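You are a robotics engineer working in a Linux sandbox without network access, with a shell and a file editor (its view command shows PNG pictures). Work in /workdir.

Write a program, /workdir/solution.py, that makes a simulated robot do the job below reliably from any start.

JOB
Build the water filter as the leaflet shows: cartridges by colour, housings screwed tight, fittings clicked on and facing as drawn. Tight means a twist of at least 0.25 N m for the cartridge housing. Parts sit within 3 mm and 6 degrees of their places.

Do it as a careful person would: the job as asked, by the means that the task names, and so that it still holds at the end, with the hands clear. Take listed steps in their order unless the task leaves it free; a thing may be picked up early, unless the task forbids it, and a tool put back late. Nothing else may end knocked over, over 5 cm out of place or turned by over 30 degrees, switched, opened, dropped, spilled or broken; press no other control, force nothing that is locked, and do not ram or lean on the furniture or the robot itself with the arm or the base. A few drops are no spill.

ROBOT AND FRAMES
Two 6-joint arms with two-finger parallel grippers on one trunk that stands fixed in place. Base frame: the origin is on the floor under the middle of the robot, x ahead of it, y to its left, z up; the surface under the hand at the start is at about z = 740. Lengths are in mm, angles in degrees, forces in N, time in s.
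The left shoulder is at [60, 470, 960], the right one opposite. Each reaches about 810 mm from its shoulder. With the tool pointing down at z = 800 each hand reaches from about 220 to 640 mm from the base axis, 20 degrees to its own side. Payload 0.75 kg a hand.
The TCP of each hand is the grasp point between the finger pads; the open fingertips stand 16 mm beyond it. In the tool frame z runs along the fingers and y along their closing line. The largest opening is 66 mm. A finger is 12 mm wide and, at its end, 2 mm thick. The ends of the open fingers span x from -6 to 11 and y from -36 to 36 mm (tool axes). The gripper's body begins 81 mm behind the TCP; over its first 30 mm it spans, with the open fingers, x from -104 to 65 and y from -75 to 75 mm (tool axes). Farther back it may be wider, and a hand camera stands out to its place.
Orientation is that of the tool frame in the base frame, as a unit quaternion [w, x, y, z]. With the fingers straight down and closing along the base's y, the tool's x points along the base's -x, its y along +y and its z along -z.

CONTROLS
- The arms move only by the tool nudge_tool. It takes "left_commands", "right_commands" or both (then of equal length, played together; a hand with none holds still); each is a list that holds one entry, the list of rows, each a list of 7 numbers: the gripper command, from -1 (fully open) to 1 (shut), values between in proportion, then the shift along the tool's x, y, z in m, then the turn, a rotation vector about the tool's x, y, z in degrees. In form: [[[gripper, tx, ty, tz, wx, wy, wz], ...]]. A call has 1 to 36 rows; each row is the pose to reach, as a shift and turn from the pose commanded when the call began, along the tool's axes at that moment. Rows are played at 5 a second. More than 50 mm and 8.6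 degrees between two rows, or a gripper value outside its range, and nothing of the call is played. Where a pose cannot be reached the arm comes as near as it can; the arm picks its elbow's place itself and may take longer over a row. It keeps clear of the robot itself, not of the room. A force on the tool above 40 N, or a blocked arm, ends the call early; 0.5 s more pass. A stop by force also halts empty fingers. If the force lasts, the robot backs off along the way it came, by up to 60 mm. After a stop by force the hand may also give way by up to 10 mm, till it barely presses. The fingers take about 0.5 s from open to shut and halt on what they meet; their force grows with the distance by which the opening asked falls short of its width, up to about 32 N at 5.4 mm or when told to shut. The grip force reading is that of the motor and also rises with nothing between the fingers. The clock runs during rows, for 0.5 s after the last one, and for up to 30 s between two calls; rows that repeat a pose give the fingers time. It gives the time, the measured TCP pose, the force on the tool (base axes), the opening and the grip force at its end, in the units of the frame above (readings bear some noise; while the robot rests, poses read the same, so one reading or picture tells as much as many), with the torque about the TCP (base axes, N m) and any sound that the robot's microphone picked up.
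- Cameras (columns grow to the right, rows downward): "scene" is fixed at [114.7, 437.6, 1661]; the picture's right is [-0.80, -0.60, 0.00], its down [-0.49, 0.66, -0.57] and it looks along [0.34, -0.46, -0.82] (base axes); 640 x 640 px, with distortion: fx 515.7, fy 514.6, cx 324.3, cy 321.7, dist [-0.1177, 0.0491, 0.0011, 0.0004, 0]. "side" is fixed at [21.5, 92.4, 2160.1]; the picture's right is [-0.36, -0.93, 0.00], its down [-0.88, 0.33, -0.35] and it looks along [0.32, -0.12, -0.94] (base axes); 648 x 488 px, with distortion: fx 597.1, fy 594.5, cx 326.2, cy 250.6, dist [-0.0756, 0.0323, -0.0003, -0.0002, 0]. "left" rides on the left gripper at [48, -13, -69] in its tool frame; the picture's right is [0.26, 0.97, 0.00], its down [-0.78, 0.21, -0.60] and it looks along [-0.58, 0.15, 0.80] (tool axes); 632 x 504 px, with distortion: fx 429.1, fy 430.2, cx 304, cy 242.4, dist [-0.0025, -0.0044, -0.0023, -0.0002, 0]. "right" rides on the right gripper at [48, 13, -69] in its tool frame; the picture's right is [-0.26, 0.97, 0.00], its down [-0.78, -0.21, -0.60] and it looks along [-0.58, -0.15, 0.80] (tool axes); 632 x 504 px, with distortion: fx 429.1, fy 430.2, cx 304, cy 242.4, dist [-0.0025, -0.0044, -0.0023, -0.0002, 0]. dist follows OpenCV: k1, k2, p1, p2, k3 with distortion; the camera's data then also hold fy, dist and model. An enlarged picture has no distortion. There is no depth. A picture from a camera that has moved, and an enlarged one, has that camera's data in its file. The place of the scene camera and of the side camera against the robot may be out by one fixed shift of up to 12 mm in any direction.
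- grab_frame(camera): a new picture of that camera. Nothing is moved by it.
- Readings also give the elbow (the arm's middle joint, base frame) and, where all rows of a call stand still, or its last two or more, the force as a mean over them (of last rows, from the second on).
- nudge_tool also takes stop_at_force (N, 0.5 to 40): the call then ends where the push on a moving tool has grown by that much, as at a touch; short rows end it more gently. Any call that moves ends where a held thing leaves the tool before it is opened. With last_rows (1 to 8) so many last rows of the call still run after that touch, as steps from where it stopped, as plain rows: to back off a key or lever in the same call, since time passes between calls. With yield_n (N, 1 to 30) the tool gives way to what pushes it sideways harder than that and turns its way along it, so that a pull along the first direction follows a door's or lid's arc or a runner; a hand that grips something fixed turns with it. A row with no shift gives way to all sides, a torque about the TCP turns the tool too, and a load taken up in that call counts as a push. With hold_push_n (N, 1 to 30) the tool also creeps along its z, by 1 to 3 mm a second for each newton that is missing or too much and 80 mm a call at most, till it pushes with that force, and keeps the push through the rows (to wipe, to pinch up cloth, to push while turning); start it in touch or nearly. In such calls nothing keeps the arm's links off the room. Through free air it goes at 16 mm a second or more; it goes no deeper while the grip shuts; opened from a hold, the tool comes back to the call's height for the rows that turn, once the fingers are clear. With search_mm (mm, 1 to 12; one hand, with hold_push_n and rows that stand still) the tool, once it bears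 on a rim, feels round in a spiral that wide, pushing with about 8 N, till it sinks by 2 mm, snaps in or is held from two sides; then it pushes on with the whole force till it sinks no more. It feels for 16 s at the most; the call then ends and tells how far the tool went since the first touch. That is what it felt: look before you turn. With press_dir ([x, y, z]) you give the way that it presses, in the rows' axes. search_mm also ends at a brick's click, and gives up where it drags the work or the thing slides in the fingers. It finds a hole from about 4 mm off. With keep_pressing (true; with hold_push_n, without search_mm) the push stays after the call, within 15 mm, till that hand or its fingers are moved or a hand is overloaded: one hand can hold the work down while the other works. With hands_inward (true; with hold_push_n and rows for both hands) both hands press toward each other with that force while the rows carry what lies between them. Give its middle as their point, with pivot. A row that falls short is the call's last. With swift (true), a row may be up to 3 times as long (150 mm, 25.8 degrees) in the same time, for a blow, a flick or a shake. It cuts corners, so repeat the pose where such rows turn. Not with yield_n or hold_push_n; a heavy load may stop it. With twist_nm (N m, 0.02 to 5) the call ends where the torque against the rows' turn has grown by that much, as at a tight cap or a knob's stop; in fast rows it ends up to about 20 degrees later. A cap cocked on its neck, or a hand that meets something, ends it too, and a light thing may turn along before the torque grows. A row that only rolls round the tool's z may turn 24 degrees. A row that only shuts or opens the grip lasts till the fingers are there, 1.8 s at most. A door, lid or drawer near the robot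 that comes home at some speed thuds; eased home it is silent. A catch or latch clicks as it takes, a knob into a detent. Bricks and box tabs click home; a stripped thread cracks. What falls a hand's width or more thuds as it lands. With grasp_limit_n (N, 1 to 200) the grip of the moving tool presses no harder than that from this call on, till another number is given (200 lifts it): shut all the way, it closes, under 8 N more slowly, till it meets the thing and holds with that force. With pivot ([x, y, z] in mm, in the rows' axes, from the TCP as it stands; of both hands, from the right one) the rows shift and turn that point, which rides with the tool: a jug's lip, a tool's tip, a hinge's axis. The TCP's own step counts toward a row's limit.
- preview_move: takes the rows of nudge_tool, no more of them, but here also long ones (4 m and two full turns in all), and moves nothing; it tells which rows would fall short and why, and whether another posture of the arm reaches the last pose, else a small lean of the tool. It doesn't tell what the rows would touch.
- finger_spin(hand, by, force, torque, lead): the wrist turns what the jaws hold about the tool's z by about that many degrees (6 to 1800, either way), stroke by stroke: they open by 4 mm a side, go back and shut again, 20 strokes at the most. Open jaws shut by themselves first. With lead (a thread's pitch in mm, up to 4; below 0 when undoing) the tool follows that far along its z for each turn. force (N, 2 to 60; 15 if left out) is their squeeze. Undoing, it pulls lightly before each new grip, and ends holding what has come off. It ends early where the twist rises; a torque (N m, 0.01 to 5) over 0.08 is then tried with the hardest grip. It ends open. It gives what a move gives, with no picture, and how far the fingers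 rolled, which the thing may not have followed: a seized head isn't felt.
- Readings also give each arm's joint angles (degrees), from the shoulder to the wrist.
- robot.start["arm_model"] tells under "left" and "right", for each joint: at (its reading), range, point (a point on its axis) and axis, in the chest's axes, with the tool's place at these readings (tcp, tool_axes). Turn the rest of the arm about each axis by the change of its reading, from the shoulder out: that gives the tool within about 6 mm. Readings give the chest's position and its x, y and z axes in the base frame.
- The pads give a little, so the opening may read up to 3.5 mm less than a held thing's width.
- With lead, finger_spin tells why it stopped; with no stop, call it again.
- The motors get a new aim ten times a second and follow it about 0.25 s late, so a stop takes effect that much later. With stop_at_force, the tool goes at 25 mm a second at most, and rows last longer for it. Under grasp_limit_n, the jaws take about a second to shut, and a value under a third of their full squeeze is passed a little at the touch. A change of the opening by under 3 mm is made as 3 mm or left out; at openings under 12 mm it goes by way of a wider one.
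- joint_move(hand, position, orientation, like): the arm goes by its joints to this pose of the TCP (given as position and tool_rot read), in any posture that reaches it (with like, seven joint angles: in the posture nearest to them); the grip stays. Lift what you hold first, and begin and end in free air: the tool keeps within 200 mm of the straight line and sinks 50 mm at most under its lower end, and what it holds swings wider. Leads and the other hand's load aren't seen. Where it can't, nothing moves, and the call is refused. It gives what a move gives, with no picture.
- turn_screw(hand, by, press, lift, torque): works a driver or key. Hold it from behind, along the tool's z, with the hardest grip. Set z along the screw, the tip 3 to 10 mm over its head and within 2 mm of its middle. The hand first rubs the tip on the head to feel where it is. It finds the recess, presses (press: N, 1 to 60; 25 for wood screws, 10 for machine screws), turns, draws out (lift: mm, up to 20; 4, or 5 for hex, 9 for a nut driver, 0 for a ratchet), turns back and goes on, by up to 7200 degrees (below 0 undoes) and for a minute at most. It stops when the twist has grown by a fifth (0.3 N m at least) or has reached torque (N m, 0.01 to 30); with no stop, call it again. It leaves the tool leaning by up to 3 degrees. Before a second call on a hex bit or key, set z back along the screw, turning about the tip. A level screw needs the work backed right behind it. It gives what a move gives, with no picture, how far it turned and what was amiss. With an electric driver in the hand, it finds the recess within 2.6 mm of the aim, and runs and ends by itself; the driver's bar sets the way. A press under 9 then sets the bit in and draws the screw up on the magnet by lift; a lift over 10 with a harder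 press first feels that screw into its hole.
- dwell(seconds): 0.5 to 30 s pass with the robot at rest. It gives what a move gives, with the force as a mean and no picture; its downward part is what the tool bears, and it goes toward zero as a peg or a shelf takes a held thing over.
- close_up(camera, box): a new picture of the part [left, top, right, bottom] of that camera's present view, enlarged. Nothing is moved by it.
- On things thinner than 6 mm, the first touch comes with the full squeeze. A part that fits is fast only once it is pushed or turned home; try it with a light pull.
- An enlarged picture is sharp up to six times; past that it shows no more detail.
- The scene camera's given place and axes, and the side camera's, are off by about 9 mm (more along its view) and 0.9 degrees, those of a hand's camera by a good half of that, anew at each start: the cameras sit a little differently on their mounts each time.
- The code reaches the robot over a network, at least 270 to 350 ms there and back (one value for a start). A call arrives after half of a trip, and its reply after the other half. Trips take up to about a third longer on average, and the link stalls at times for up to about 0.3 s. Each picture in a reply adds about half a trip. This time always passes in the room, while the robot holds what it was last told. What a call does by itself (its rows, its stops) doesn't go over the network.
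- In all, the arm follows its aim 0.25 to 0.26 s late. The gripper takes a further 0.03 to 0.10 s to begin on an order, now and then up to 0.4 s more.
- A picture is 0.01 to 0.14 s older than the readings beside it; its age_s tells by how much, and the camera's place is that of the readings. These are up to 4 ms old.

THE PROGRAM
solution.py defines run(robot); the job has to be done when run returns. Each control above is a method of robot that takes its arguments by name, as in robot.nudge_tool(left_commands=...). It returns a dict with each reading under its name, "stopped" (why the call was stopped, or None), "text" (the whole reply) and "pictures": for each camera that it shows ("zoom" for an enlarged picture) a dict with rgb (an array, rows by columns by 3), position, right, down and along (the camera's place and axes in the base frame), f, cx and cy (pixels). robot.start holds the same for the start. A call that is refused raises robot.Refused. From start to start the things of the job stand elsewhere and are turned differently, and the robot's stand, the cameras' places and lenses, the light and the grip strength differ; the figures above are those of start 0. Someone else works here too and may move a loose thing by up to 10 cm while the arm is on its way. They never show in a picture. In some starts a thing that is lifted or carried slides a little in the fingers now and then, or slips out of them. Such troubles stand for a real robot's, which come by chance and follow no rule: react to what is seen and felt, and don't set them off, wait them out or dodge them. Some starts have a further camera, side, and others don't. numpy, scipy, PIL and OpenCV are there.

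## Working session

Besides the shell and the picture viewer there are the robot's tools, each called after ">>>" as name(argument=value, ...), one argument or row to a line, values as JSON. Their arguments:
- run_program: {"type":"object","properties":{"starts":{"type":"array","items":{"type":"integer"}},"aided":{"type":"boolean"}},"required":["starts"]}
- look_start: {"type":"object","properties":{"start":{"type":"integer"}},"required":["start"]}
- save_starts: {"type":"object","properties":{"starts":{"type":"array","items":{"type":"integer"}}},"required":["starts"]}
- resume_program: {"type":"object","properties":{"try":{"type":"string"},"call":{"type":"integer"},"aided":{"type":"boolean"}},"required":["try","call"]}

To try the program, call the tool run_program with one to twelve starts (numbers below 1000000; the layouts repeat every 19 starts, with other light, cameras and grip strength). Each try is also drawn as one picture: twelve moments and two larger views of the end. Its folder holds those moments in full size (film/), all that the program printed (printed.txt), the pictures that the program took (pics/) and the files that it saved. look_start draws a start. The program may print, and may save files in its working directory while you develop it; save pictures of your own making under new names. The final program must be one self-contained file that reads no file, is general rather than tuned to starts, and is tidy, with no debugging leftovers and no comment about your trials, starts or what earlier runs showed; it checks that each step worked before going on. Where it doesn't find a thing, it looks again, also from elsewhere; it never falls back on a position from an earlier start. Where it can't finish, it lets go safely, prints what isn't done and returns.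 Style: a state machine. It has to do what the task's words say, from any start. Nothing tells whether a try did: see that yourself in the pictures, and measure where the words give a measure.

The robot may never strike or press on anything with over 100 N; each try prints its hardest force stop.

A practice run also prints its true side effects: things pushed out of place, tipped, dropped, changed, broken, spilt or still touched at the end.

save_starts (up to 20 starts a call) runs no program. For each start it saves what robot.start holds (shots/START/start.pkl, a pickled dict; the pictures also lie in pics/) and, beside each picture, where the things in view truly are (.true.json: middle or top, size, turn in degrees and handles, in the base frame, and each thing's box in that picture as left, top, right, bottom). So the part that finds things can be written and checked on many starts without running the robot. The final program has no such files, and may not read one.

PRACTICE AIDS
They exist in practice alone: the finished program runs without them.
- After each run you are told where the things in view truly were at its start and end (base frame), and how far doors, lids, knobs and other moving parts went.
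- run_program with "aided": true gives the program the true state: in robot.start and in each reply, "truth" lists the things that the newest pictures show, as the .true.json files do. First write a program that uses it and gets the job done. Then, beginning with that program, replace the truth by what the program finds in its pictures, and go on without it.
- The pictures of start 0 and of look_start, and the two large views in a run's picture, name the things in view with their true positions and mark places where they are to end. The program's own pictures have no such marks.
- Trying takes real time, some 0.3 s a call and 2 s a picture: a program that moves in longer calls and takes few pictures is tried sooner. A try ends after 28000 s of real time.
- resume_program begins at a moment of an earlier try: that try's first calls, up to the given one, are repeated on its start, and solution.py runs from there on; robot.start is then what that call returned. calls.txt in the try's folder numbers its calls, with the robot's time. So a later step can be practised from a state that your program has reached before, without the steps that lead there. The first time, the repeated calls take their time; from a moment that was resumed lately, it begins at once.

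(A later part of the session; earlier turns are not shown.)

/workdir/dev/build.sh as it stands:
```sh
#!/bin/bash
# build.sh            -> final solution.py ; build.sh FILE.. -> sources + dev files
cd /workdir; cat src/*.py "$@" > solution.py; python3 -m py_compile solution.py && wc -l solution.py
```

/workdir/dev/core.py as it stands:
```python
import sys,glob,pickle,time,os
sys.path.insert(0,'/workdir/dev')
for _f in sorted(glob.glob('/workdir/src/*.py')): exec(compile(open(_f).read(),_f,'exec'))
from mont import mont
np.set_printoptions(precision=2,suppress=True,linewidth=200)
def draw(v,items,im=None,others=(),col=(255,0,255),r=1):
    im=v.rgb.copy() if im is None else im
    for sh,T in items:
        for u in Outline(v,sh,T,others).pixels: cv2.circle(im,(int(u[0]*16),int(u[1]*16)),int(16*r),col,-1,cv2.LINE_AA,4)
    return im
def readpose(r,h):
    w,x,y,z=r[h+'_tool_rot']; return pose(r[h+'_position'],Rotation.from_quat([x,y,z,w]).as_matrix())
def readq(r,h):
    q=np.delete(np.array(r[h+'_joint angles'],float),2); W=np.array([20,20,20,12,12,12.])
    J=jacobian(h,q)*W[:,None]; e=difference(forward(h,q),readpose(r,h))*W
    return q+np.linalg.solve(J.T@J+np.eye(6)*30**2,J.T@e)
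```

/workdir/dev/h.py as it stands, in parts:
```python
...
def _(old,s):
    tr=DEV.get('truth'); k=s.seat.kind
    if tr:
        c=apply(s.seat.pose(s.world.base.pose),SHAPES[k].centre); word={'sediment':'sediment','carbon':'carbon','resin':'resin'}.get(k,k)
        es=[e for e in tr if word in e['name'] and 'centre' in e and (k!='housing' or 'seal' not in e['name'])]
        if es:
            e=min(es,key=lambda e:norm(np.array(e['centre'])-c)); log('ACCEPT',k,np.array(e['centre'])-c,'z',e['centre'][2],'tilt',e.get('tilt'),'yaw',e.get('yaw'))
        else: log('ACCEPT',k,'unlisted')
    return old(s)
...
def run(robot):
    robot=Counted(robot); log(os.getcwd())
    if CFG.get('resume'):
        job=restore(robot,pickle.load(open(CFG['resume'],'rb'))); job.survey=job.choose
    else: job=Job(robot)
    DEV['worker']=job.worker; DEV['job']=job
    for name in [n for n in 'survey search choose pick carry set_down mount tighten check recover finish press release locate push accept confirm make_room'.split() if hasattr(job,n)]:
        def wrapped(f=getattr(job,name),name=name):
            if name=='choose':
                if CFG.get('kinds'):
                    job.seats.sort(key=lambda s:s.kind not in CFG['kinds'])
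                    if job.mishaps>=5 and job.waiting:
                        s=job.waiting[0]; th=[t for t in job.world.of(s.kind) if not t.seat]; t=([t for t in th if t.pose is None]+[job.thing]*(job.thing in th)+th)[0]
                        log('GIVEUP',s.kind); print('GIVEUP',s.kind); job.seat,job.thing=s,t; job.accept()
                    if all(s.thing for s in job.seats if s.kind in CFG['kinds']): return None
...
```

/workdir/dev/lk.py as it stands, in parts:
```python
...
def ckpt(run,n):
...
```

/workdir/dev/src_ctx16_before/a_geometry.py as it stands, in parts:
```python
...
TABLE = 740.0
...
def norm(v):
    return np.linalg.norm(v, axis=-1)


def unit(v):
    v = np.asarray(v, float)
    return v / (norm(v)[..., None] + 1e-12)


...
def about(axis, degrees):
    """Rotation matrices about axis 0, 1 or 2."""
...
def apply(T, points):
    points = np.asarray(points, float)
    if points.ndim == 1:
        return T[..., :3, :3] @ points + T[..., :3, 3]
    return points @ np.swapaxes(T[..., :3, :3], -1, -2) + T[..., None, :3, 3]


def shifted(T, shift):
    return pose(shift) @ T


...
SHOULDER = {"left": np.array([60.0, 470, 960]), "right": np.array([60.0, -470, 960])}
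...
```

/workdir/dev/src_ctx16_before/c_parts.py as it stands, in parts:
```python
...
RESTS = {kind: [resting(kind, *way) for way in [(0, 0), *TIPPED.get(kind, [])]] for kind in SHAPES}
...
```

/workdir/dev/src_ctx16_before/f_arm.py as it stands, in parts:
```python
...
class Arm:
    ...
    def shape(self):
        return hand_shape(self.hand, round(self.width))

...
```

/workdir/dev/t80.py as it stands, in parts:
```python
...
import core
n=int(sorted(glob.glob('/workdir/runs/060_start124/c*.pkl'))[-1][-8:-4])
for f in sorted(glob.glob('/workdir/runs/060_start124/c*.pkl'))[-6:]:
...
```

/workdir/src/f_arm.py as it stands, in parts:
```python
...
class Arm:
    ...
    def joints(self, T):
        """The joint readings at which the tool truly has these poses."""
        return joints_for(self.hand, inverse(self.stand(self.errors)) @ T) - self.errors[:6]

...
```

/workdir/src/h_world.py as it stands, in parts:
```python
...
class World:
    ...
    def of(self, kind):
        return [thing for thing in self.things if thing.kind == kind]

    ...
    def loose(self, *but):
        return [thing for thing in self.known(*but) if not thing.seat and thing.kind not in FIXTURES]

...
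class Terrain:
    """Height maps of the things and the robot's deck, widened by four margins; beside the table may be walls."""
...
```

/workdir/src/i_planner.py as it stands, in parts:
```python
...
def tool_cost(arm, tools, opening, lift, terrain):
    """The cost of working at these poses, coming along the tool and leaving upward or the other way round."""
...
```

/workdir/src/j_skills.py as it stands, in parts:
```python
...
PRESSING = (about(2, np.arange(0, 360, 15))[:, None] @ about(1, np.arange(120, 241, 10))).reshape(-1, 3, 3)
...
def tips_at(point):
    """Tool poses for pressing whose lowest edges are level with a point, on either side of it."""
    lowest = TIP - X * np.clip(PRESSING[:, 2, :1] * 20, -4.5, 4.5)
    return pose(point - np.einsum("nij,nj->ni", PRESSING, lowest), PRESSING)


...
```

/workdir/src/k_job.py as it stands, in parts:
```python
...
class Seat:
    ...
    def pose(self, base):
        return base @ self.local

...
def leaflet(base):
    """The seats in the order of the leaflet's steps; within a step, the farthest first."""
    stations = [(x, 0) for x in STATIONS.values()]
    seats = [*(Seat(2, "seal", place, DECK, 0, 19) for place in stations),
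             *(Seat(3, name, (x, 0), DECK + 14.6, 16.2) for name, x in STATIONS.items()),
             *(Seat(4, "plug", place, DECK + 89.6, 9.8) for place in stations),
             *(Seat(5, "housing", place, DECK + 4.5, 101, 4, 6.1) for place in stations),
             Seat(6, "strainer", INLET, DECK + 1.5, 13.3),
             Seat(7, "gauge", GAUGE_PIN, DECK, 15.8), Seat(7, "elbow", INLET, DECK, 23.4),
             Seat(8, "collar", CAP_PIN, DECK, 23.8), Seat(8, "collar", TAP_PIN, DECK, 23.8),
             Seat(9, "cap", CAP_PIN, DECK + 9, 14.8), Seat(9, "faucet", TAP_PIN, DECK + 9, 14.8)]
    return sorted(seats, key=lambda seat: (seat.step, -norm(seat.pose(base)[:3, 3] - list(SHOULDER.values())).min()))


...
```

```bash
cd /workdir/dev; sed -i 's/confirm make_room/confirm make_room fetch/; s/if name in (.search.,.recover.,.press.,.push.)/if name in ("search","recover","press","push","fetch")/' h.py; cat > t81.py <<'E'
from lk import *
import time
arms,W,seats=ckpt('060_start124',635); H=[t for t in W.of('housing') if not t.seat][0]; a=arms['right']
def trial(t):
    out=unit((t.centre-SHOULDER['right'])*[1,1,0])
    points, middle = apply(t.pose, t.shape.cloud), t.centre + 6 * out
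    tops = points[points[:, 2] > points[:, 2].max() - 3]; n=len(tops)
    tops=tops[::len(tops)//40+1]
    cost = np.repeat(norm((tops - middle)[:, :2]) / 5, len(PRESSING)); tools=np.concatenate([tips_at(p) for p in tops])
    c=cost+tool_cost(a,tools,0,28,Terrain(W,t)); i=c.argmin()
    return n,c.min().round(1),(tops[i//len(PRESSING)]-t.centre).round(),a.joints(tools[i]).round()
t0=time.time(); print(trial(H),time.time()-t0)
for t in W.loose(): t.pose=None
for kind in ('housing','sediment','cap','collar','gauge','elbow','faucet','plug','strainer'):
    t=W.of(kind)[0] if kind!='housing' else H
    for ri,rest in enumerate(RESTS[kind][:2]):
        for r in (740,770,790):
            T=pose([0,0,TABLE],about(2,80))@rest; c=apply(T,t.shape.centre); t.pose=shifted(T,np.r_[60+r-c[0],-470-c[1],0]); t.travel=0
            x=trial(t); print(kind,ri,r,x[0],x[1],x[2] if x[1]<np.inf else '',end=' | ')
        print()
    t.pose=None
E
timeout 500 python3 t81.py
```

```text
(42, np.float64(7.7), array([ 1.,  9., 25.]), array([   5.,   68.,   46.,  -40.,   11., -140.])) 0.09933829307556152
housing 0 740 69 3.4 [10.  5. 56.] | housing 0 770 69 6.1 [-12.  -1.  56.] | housing 0 790 69 9.7 [-19.   8.  56.] | 
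housing 1 740 44 4.4 [-4.  1. 25.] | housing 1 770 44 13.1 [-20. -40.  25.] | housing 1 790 44 inf  | 
sediment 0 740 18 3.4 [ 9.  3. 42.] | sediment 0 770 18 6.7 [-9. -3. 42.] | sediment 0 790 18 11.1 [-18.   3.  42.] | 
sediment 1 740 42 5.1 [ 1.  4. 18.] | sediment 1 770 42 16.5 [-16. -40.  16.] | sediment 1 790 42 inf  | 
cap 0 740 12 5.7 [-7.  1. 12.] | cap 0 770 12 inf  | cap 0 790 12 inf  | 
cap 1 740 14 5.3 [ 0.  2. 14.] | cap 1 770 14 inf  | cap 1 790 14 inf  | 
collar 0 740 12 8.0 [-17.   3.   4.] | collar 0 770 12 inf  | collar 0 790 12 inf  | 
gauge 0 740 10 3.6 [ 2.  4. 32.] | gauge 0 770 10 inf  | gauge 0 790 10 inf  | 
gauge 1 740 5 6.7 [ -5. -14.  14.] | gauge 1 770 5 inf  | gauge 1 790 5 inf  | 
elbow 0 740 17 4.6 [ 7.  3. 22.] | elbow 0 770 17 inf  | elbow 0 790 17 inf  | 
elbow 1 740 14 5.2 [ 1.  0. 15.] | elbow 1 770 14 inf  | elbow 1 790 14 inf  | 
faucet 0 740 19 2.7 [ 5.  4. 62.] | faucet 0 770 19 5.3 [-1. -3. 64.] | faucet 0 790 19 inf  | 
faucet 1 740 7 18.9 [ 11. -59.  21.] | faucet 1 770 7 inf  | faucet 1 790 7 inf  | 
plug 0 740 11 6.4 [-6. -1.  9.] | plug 0 770 11 inf  | plug 0 790 11 inf  | 
plug 1 740 6 5.7 [-5.  1. 11.] | plug 1 770 6 inf  | plug 1 790 6 inf  | 
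strainer 0 740 9 6.2 [-5. -2. 10.] | strainer 0 770 9 inf  | strainer 0 790 9 inf  | 
strainer 1 740 2 6.7 [ 1.  7. 13.] | strainer 1 770 2 inf  | strainer 1 790 2 inf  | 
```

```bash
cd /workdir; echo '{"mishaps":6,"seats":12,"audit":0,"resume":"/workdir/runs/060_start124/c0635.pkl"}' > dev/cfg.json; dev/build.sh dev/h.py
```

```text
2945 solution.py
```

>>> resume_program(
  try="060_start124",
  call=635,
)

```text
start 124: the program ran to its end; ended at 2131 s after 186 calls; force stops 0; side effects: none; picture: runs/061_start124/film.png
truly, at the start (base frame, mm): water filter base middle [490.0, -100.0, 770.0], turned -90.0 degrees; housing seal middle [537.0, 284.0, 766.0], turned -91.0 degrees; sediment cartridge middle [275.0, 135.0, 782.0], turned 70.0 degrees; cartridge plug middle [403.0, 90.0, 750.0], turned -173.0 degrees; housing seal middle [535.0, 216.0, 766.0], turned -91.0 degrees; carbon cartridge middle [289.0, -100.0, 782.0], turned -153.0 degrees; cartridge plug middle [370.0, 145.0, 750.0], turned 96.0 degrees; housing seal middle [534.0, 148.0, 766.0], turned -91.0 degrees; resin cartridge middle [371.0, 223.0, 782.0], turned 123.0 degrees; cartridge plug middle [633.0, 111.0, 750.0], turned 58.0 degrees; inlet strainer middle [282.0, 226.0, 751.0], turned 84.0 degrees; chrome collar middle [571.0, -491.0, 744.0], turned 82.0 degrees; chrome collar middle [363.0, -81.0, 744.0], turned -179.0 degrees; cartridge housing middle [590.0, -364.0, 768.0], turned -113.0 degrees; cartridge housing middle [655.0, -506.0, 768.0], turned -67.0 degrees; cartridge housing middle [362.0, -256.0, 796.0], turned -113.0 degrees
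truly, at the end (base frame, mm): water filter base middle [482.0, -101.0, 770.0], turned -88.0 degrees; housing seal middle [479.0, -18.0, 772.0], turned -13.0 degrees; sediment cartridge middle [480.0, -18.0, 827.0], turned 42.0 degrees; cartridge plug middle [482.0, -101.0, 870.0], turned -131.0 degrees; housing seal middle [482.0, -101.0, 772.0], turned -30.0 degrees; carbon cartridge middle [482.0, -101.0, 827.0], turned -42.0 degrees; cartridge plug middle [480.0, -18.0, 870.0], turned 129.0 degrees; housing seal middle [485.0, -185.0, 772.0], turned 2.0 degrees; resin cartridge middle [485.0, -185.0, 827.0], turned 65.0 degrees; cartridge plug middle [485.0, -185.0, 870.0], turned -170.0 degrees; inlet strainer middle [282.0, 226.0, 751.0], turned 84.0 degrees; chrome collar middle [571.0, -491.0, 744.0], turned 82.0 degrees; chrome collar middle [299.0, -43.0, 744.0], turned -179.0 degrees; cartridge housing middle [482.0, -101.0, 831.0], turned -177.0 degrees; cartridge housing middle [485.0, -185.0, 831.0], turned 17.0 degrees; cartridge housing middle [479.0, -17.0, 831.0], turned -132.0 degrees
  return _methods._mean(a, axis=axis, dtype=dtype,
  ret = um.true_divide(
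A housing is tight with 0.43 N m.
Not done: step 6: strainer, step 7: elbow, step 7: gauge, step 8: collar, step 8: collar, step 9: faucet, step 9: cap.
seated 12 of 19 calls 821
```

```bash
cd /workdir; echo '{"mishaps":12}' > dev/cfg.json; head -50 runs/061_start124/log.txt | cut -c1-200; grep -n "median\|\.mean(" src/*.py | cut -c1-190
```

```text
   0     0 /workdir/runs/061_start124
 635  1636 FETCH
 636  1641   jaws 0 -> 0.0 [1.9 1.7 2.9]
 640  1654   host base q0.00 s0.00 n1 [0. 0. 0. 0. 0. 0.]
 644  1665 SEARCH
 646  1675   jaws 66.0 -> 65.9 [-0.7  0.9 -1.5]
 673  1751   jaws 66.0 -> 65.9 [ 1.1 -1.2  0.7]
 699  1822   locate q0.86 s1.21 [ 0.2 -0.7  0.6 -0.  -0.1 -0.1] 
 699  1822   check housing False q0.16 s0.13 [ 0.3  0.3  0.3 -0.3  0.8 -0. ]
 699  1822   find [('housing', [762.0, -449.0, 765.0]), ('collar', [304.0, -41.0, 745.0])]
 699  1822   find []
 699  1822   cpu search 11
 699  1822   cpu choose 13
 699  1822 TRANSFER housing right from [ 762. -449.  765.] tilt 91 at 59 lean 42 w 50.5 -> table [ 576. -311.  768.] tilt 90 lean 15 cost 10.4
 701  1850   jaws 62.0 -> 62.0 [-0.  -0.3 -0.1]
 703  1856   observe housing q0.65 s0.40 n11 [ 0.6 -0.  -1.1 -0.3 -0.2 -0.3]
 706  1864   jaws 0 -> 49.8 [0.8 0.5 0.2]
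 708  1866   load housing q0.86 s0.46 [-0.2 -0.1 -0.2  0.   0.   0.1] w 49.8
 710  1871   load housing q0.36/0.87 s0.46 [-0.2 -0.2 -1.9  1.9 -1.1  0.1] w 49.4
 711  1875   bring [0. 0. 6.] miss [ 0.4  1.1 -0.6  0.1 -0.1  0.1] n 1
 712  1876   lower -3.0 F0.0 [ 0.9  0.2 -1.4  0.1 -0.2  0. ] F [0.6 1.6 8.1] w 49.4
 714  1880   jaws 62.0 -> 62.4 [0.  0.1 0.1]
 716  1882   observe housing q0.52 s0.43 n11 [-0.7  0.9  0.4  0.2 -0.1 -0.4]
 716  1882 TRANSFER housing right from [ 547. -359.  768.] tilt 90 at 54 lean 35 w 50.5 -> SEAT [ 492. -181.  779.] tilt 0 lean 55 cost 2.1
 717  1886   jaws 62.0 -> 62.4 [0.8 0.8 1.9]
 720  1896   observe housing q0.66 s0.75 n11 [ 1.5  2.1 -1.9  0.1 -0.   0.6]
 723  1904   jaws 0 -> 49.6 [1.5 0.7 0.5]
 725  1906   load housing q0.64/0.76 s0.64 [-0.1  0.2  0.5  0.1 -0.   0.1] w 49.6
 727  1915   load housing q0.71 s0.68 [ 0.1 -0.1  0.2 -0.   0.1  0. ] w 49.6
 727  1915   host base q0.93 s0.23 n1 [-0.2 -0.2  0.3 -0.2  0.1 -0. ]
 727  1915   rel [ -3.6  -1.9 121.6  -0.2   0.8   0.1]
 728  1917   bring [  0.   0. 107.] miss [ 1.1  0.4  1.   0.  -0.3 -0.2] n 1
 729  1917   load housing q0.76 s0.67 [ 0.  -0.  -0.3 -0.  -0.1 -0. ] w 49.6
 729  1917   host base q0.95 s0.23 n1 [-0.1  0.2  0.3 -0.1  0.1  0. ]
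 729  1917   rel [  1.   -0.  107.9  -0.   -0.4  -0.2]
 730  1922   bring [ 0.   0.  12.1] miss [ 0.5 -0.1 -0.1 -0.  -0.   0.1] n 1
 731  1922   load housing q0.68/0.74 s0.67 [ 0.1 -0.1  0.  -0.1 -0.   0. ] w 49.6
 731  1922   host base q0.95 s0.08 n1 [-0.3 -0.1 -0.3  0.1  0.  -0. ]
 731  1922   rel [ 0.8  0.3 13.  -0.3 -0.   0.1]
 732  1925   bring [0.  0.  9.6] miss [-0.4  0.3  0.7  0.2 -0.1  0.1] n 1
 733  1927   lower 4.8 F0.0 [ 0.6  0.3  5.4  0.1 -0.1 -0. ] F [-8.9 -2.2  0.7] w 49.6
 734  1928   lower -0.7 F0.0 [ 1.1  0.2  4.3  0.1 -0.1 -0.1] F [-9.8 -3.7  6.4] w 49.6
 736  1930   load housing q0.69/0.71 s0.67 [ 0.  -0.  -0.3 -0.  -0.1 -0. ] w 49.6
 736  1930   host base q0.91 s0.08 n1 [-0.6 -0.1 -0.6  0.2  0.1  0. ]
 736  1930   rel [-0.3 -0.7 12.  -0.2  0.1 -0.3]
 737  1933   bring [0.  0.  9.6] miss [ 1.2  0.5  1.4 -0.  -0.   0.2] n 1
 738  1935   lower 5.5 F0.0 [ 0.7 -0.1  6.2 -0.1  0.1 -0. ] F [ 1.3  0.2 -0.5] w 49.6
 739  1936   lower 0.0 F0.0 [ 0.1 -0.4  1.1 -0.1  0.3 -0.3] F [3.3 0.3 3.3] w 49.6
 740  1938   lower -2.0 F0.0 [ 0.2 -0.3  1.  -0.   0.3 -0.2] F [-12.7  -6.1   5.2] w 49.6
 742  1941   jaws 62.0 -> 61.5 [0.5 0.3 0.4]
src/d_vision.py:9:    lit = tints[:, 2] > min(4, np.median(tints[:, 2]))
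src/d_vision.py:12:        guess = np.median(tints[lit][order[int(0.72 * len(order)):int(0.94 * len(order))]], 0)
src/d_vision.py:15:        guess = np.median(tints[near], 0) if near.mean() > 0.05 else guess
src/d_vision.py:124:        slope = norm(profile[:, 2:] - profile[:, :-2]) * 160 / (profile[:, 1:-1].mean(2) + 40)
src/d_vision.py:178:        fit = Fit(T, (agree * (0.4 + 0.6 * colour)).mean(), len(rows) / whole, information[:6, :6])
src/e_search.py:13:        strength = np.minimum(np.sqrt(xx + yy) * 160 / (image.mean(2) + 40) / 30, 1)
src/e_search.py:30:        return self.edges[direction, row, column].mean(1) / 255 * np.sqrt(len(outline) / outline.whole)
src/h_world.py:133:        return any((other.distance(apply(inverse(P), points)) < -1).mean() > 0.12 for other, P in self.others()
src/h_world.py:230:                top = shape.crossing(apply(into, places), apply(into, places.mean(0) + Z * 1e5), 0) * 1e5
src/j_skills.py:337:            error = np.clip(np.median(rests or [0]) - entry, 0, 2.5)
src/j_skills.py:497:            over = np.array(twists[-3:]) - min(np.median(twists), 0.2)
```

```bash
cd /workdir; sed -n 1,183p src/d_vision.py; sed -n 1,62p src/e_search.py
```

```text
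# ---------------------------------------------------------------- vision

def wood_tint(rgb, guess=None):
    """The tint of the table in a picture: near a guess, or else that of the warmest large area."""
    pixels = rgb[::8, ::8].reshape(-1, 3)
    tints = tint(pixels)
    lit = tints[:, 2] > min(4, np.median(tints[:, 2]))
    if guess is None:
        order = np.argsort(tints[lit, 0] - tints[lit, 1])
        guess = np.median(tints[lit][order[int(0.72 * len(order)):int(0.94 * len(order))]], 0)
    for _ in range(2):
        near = lit & (pixels[:, 0] < BURNT) & (norm(tints[:, :2] - guess[:2]) < 0.08)
        guess = np.median(tints[near], 0) if near.mean() > 0.05 else guess
    return guess


class View:
    """A picture with the pose of its camera."""

    def __init__(self, picture, wood=None):
        self.rgb = np.ascontiguousarray(picture["rgb"], np.uint8)
        self.size = np.array(self.rgb.shape[1::-1])
        self.focal = np.array([picture["f"], picture.get("fy", picture["f"])], float)
        self.middle = np.array([picture["cx"], picture["cy"]], float)
        self.lens = np.array(picture.get("dist", np.zeros(5)), float)
        u, _, v = np.linalg.svd(np.array([picture["right"], picture["down"], picture["along"]]).T)
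        self.pose = pose(picture["position"], u @ v)
        self.screens, self.far = [], False
        self.wood = wood_tint(self.rgb, wood)

    @property
    def eye(self):
        return self.pose[:3, 3]

    def pixels(self, points):
        q = (points - self.eye) @ self.pose[:3, :3]
        x = q[..., :2] / np.maximum(q[..., 2:], 1e-2)
        if self.lens.any():
            k1, k2, p1, p2, k3 = self.lens
            r, a, b = np.minimum(dot(x, x), 2), x[..., 0], x[..., 1]
            x = x * (1 + r * (k1 + r * (k2 + r * k3)))[..., None] + np.stack(
                [2 * p1 * a * b + p2 * (r + 2 * a * a), p1 * (r + 2 * b * b) + 2 * p2 * a * b], -1)
        return x * self.focal + self.middle

    def scale(self, point):
        """Pixels for each mm at a point."""
        return self.focal[0] / max((point - self.eye) @ self.pose[:3, 2], 10)

    def inside(self, pixels, border=4):
        return ((pixels >= border) & (pixels < self.size - 1 - border)).all(-1)

    def hidden(self, points, others, grow=1.0):
        """Which points lie behind the other things, given as (shape, pose)."""
        hidden = np.zeros(len(points), bool)
        rays = unit(points - self.eye)
        for shape, T in [*others, *self.screens]:
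            centre = apply(T, shape.centre) - self.eye
            near = ~hidden & (norm(np.cross(rays, centre)) < shape.size + 3)
            if near.any():
                into = inverse(T)
                start = points[near] - rays[near] * (grow + 1.5)
                hidden[near] = shape.hides(apply(into, start), apply(into, self.eye), grow)
        return hidden

    def sample(self, pixels):
        pixels = pixels.astype(np.float32)
        return cv2.remap(self.rgb, pixels[..., 0], pixels[..., 1], cv2.INTER_LINEAR,
                         borderMode=cv2.BORDER_REPLICATE).astype(np.float32)

    def tints(self, rgb):
        """The tints of pixels; an overexposed one is taken to lie between wood and white."""
        u, v, level = np.moveaxis(tint(rgb) - self.wood, -1, 0)
        v = np.where(rgb[..., 1] > BURNT, np.minimum(v, 0.3), v)
        return np.stack([np.where(rgb[..., 0] > BURNT, np.maximum(u, np.minimum(-0.7 * v, 0)), u), v, level], -1)

    def likeness(self, rgb, colour):
        """How well pixels match a colour, in the light or in the shade; chrome may mirror anything."""
        tints = self.tints(rgb)
        match = np.maximum(likeness(tints, colour), 0.9 * likeness(tints + np.float32(Z * 0.6), colour))
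        return np.maximum(match, 0.6 * (colour == COLOURS.index("chrome")))

    def shows(self, shape, T, others):
        """How well each mark of a shape that is in sight has its colour."""
        marks = shape.marks[~shape.hides(shape.marks[:, :3], apply(inverse(T), self.eye), -3.5)]
        points = apply(T, marks[:, :3])
        pixels = self.pixels(points)
        match = self.likeness(self.sample(pixels[None])[0], marks[:, 3].astype(int))
        return match[self.inside(pixels) & ~self.hidden(points, others)]


class Outline:
    """The edge samples of a shape at a pose that a view should show."""

    def __init__(self, view, shape, T, others=()):
        points, along, outward, colours, shown = shape.edges(apply(inverse(T), view.eye))
        index = np.flatnonzero(shown)
        self.whole = max(len(index), 1)
        points = apply(T, points[index])
        pixels = view.pixels(points)
        keep = view.inside(pixels)
        keep[keep] = ~view.hidden(points[keep], others)
        self.index = index[keep]
        self.points, self.pixels, self.colours = points[keep], pixels[keep], colours[self.index]
        along, outward = (view.pixels(self.points + 0.05 * v[self.index] @ T[:3, :3].T) - self.pixels
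                          for v in (along, outward))
        normals = unit(np.c_[along[:, 1], -along[:, 0]])
        self.normals = normals * np.where(dot(outward, normals) < 0, -1, 1)[:, None]
        self.view = view

    def __len__(self):
        return len(self.index)

    def measure(self, reach, depth):
        """Offset along each normal to the likeliest edge within reach, its contrast, and how well
        the colour fits at that depth within it."""
        steps = np.arange(-reach - depth, reach + 3, dtype=float)
        line = self.pixels[:, None] + self.normals[:, None] * steps[:, None]
        along = self.normals[:, None, ::-1] * [1.5, -1.5]
        profile = sum(self.view.sample(line + k * along) for k in (-1, 0, 1)) / 3
        colour = self.view.likeness(profile[:, :2 * reach + 1], self.colours[:, None])
        profile, steps = profile[:, depth - 2:], steps[depth:-2]
        slope = norm(profile[:, 2:] - profile[:, :-2]) * 160 / (profile[:, 1:-1].mean(2) + 40)
        before, here, after = slope[:, :-2], slope[:, 1:-1], slope[:, 2:]
        peaks = here * (here >= after) * (here > before)
        best = (np.sqrt(np.minimum(peaks, 60)) * (0.4 + colour) * np.exp(-(steps / reach) ** 2)).argmax(1)
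        pick = np.arange(len(best)), best
        bend = np.minimum(before[pick] - 2 * here[pick] + after[pick], -1e-6)
        return steps[best] + np.clip((before[pick] - after[pick]) / (2 * bend), -1, 1), peaks[pick], colour[pick]

    def gradient(self, centre):
        """Pixels along each normal for each mm and degree that the shape moves; from afar, distance doesn't show."""
        base = self.pixels
        shift = np.stack([dot(self.view.pixels(self.points + 0.01 * e) - base, self.normals) / 0.01
                          for e in np.eye(3)], 1)
        ray = unit(centre - self.view.eye) * self.view.far
        return np.hstack([shift - np.outer(shift @ ray, ray), np.radians(np.cross(self.points - centre, shift))])


class Fit:
    """A fitted pose, the share of edges that agree with it, and its information matrix."""

    def __init__(self, T, quality=0.0, seen=0.0, information=np.zeros((6, 6))):
        self.pose, self.quality, self.seen, self.information = T, quality, seen, information


def fit_pose(views, shape, T, stiffness, others=(), reach=4.0, anchor=None, rounds=8, pivot=None):
    """Moves a shape onto the edges in the views; stiffness ties it, about a pivot, to the anchor pose.
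    The outline may also swell a little, so that its size is not taken for its distance."""
    anchor, pivot = T if anchor is None else anchor, shape.centre if pivot is None else pivot
    stiffness = np.diag(np.r_[stiffness, 16] + 1e-3)
    fit = Fit(T)
    for share in np.minimum(np.geomspace(1.4, 0.15, rounds), 1):
        centre = apply(T, pivot)
        rows, whole = [], 0
        for view in views:
            outline = Outline(view, shape, T, others)
            whole += outline.whole
            if len(outline):
                scale = view.scale(apply(T, shape.centre))
                span = int(np.clip(reach * share * scale, 3, 30))
                fine = max(1.0, 0.3 * scale)
                sizes = np.tile([scale, max(span / 4, 0.8 * fine), fine], (len(outline), 1))
                rows.append(np.c_[outline.gradient(centre), sizes, *outline.measure(span, int(2.5 + 0.6 * scale))])
        if sum(map(len, rows)) < 10:
            return Fit(T)
        rows = np.vstack(rows)
        J, (spread, fine, offset, contrast, colour) = rows[:, :7], rows[:, 7:].T
        pull = stiffness @ np.r_[difference(T, anchor, pivot), 0]
        step = np.zeros(7)
        for _ in range(4):
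            weight = np.minimum(contrast / 20, 1) * (0.3 + 0.7 * colour) / 4 / (spread ** 2 + (offset - J @ step) ** 2)
            information = J.T @ (J * weight[:, None])
            step = np.linalg.solve(information + stiffness, J.T @ (weight * offset) + pull)
        T = moved(T, step[:6], centre)
        agree = (abs(offset - J @ step) < 1.2 * fine) & (contrast > 6)
        fit = Fit(T, (agree * (0.4 + 0.6 * colour)).mean(), len(rows) / whole, information[:6, :6])
    return fit


def best(fits):
    return max(fits, key=lambda fit: fit.quality)


class Evidence:
    """Maps of a shrunk view of where it has edges of each direction."""

    def __init__(self, view, zoom):
        self.view, self.zoom = view, zoom
        image = cv2.resize(view.rgb.astype(np.float32), None, fx=self.zoom, fy=self.zoom, interpolation=cv2.INTER_AREA)
        image = cv2.GaussianBlur(image, (0, 0), 0.6)
        self.height, self.width = image.shape[:2]
        gx, gy = (cv2.Sobel(image, cv2.CV_32F, *order) / 4 for order in ((1, 0), (0, 1)))
        xx, xy, yy = dot(gx, gx), dot(gx, gy), dot(gy, gy)
        strength = np.minimum(np.sqrt(xx + yy) * 160 / (image.mean(2) + 40) / 30, 1)
        direction = np.arctan2(2 * xy, xx - yy)
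        disc = cv2.getStructuringElement(cv2.MORPH_ELLIPSE, (5, 5))
        maps = [strength * np.maximum(np.cos(direction - k * np.pi / 6), 0) ** 3 for k in range(12)]
        self.edges = np.stack([cv2.dilate(np.uint8(m * 255), disc) for m in maps])

    def scores(self, shape, T, shifts, others=()):
        """How well the shape fits at pose T after each of the level shifts."""
        outline = Outline(self.view, shape, T, others)
        if len(outline) < 12:
            return np.zeros(len(shifts))
        pick = np.unique(np.linspace(0, len(outline) - 1, 90).astype(int))
        pixels, normals = outline.pixels[pick], outline.normals[pick]
        rates = np.stack([self.view.pixels(outline.points[pick] + e) - pixels for e in (X, Y)])
        at = ((pixels + np.tensordot(shifts, rates, 1) + 0.5) * self.zoom).astype(int)
        column, row = np.clip(at[..., 0], 0, self.width - 1), np.clip(at[..., 1], 0, self.height - 1)
        direction = np.round(heading(normals) / 15).astype(int) % 12
        return self.edges[direction, row, column].mean(1) / 255 * np.sqrt(len(outline) / outline.whole)


evidence = lru_cache(12)(Evidence)


def grid(reach, spacing):
    steps = np.arange(-round(reach / spacing), round(reach / spacing) + 1) * spacing
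    return np.stack(np.meshgrid(steps, steps), -1).reshape(-1, 2).astype(float)


def turned(T, degrees, point=(0, 0, 0)):
    """Pose T turned about the vertical through a point of its body."""
    return moved(T, np.r_[0, 0, 0, 0, 0, degrees], apply(T, point))


def search(views, shape, T, reach, turns=(0,), others=(), count=3):
    """The likeliest poses of a shape, shifted level and turned from T, best first."""
    scales = [view.scale(apply(T, shape.centre)) for view in views]
    maps = [evidence(view, 0.7 ** max(0, round(np.log(1.1 / scale) / np.log(0.7)))) for view, scale in zip(views, scales)]
    shifts = grid(reach, 2.5)
    poses = [turned(T, degrees, shape.centre) for degrees in turns]
    scores = np.array([sum(m.scores(shape, P, shifts, others) for m in maps) for P in poses])
    found = []
    for _ in range(count):
        turn, shift = np.unravel_index(scores.argmax(), scores.shape)
        found.append((scores[turn, shift], shifted(poses[turn], np.r_[shifts[shift], 0])))
        scores[:, norm(shifts - shifts[shift]) < 8] = -1
    return found


CELL = 4.0
CORNER = np.array([160.0, -840.0])
```

```bash
cd /workdir; grep -n "zeros\|dummy\|pictures" dev/h.py | cut -c1-200 | head; cat dev/cfg.json; dev/build.sh dev/h.py; cp -r src dev/src_ctx17_a
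```

```text
{"mishaps":12}
2945 solution.py
```

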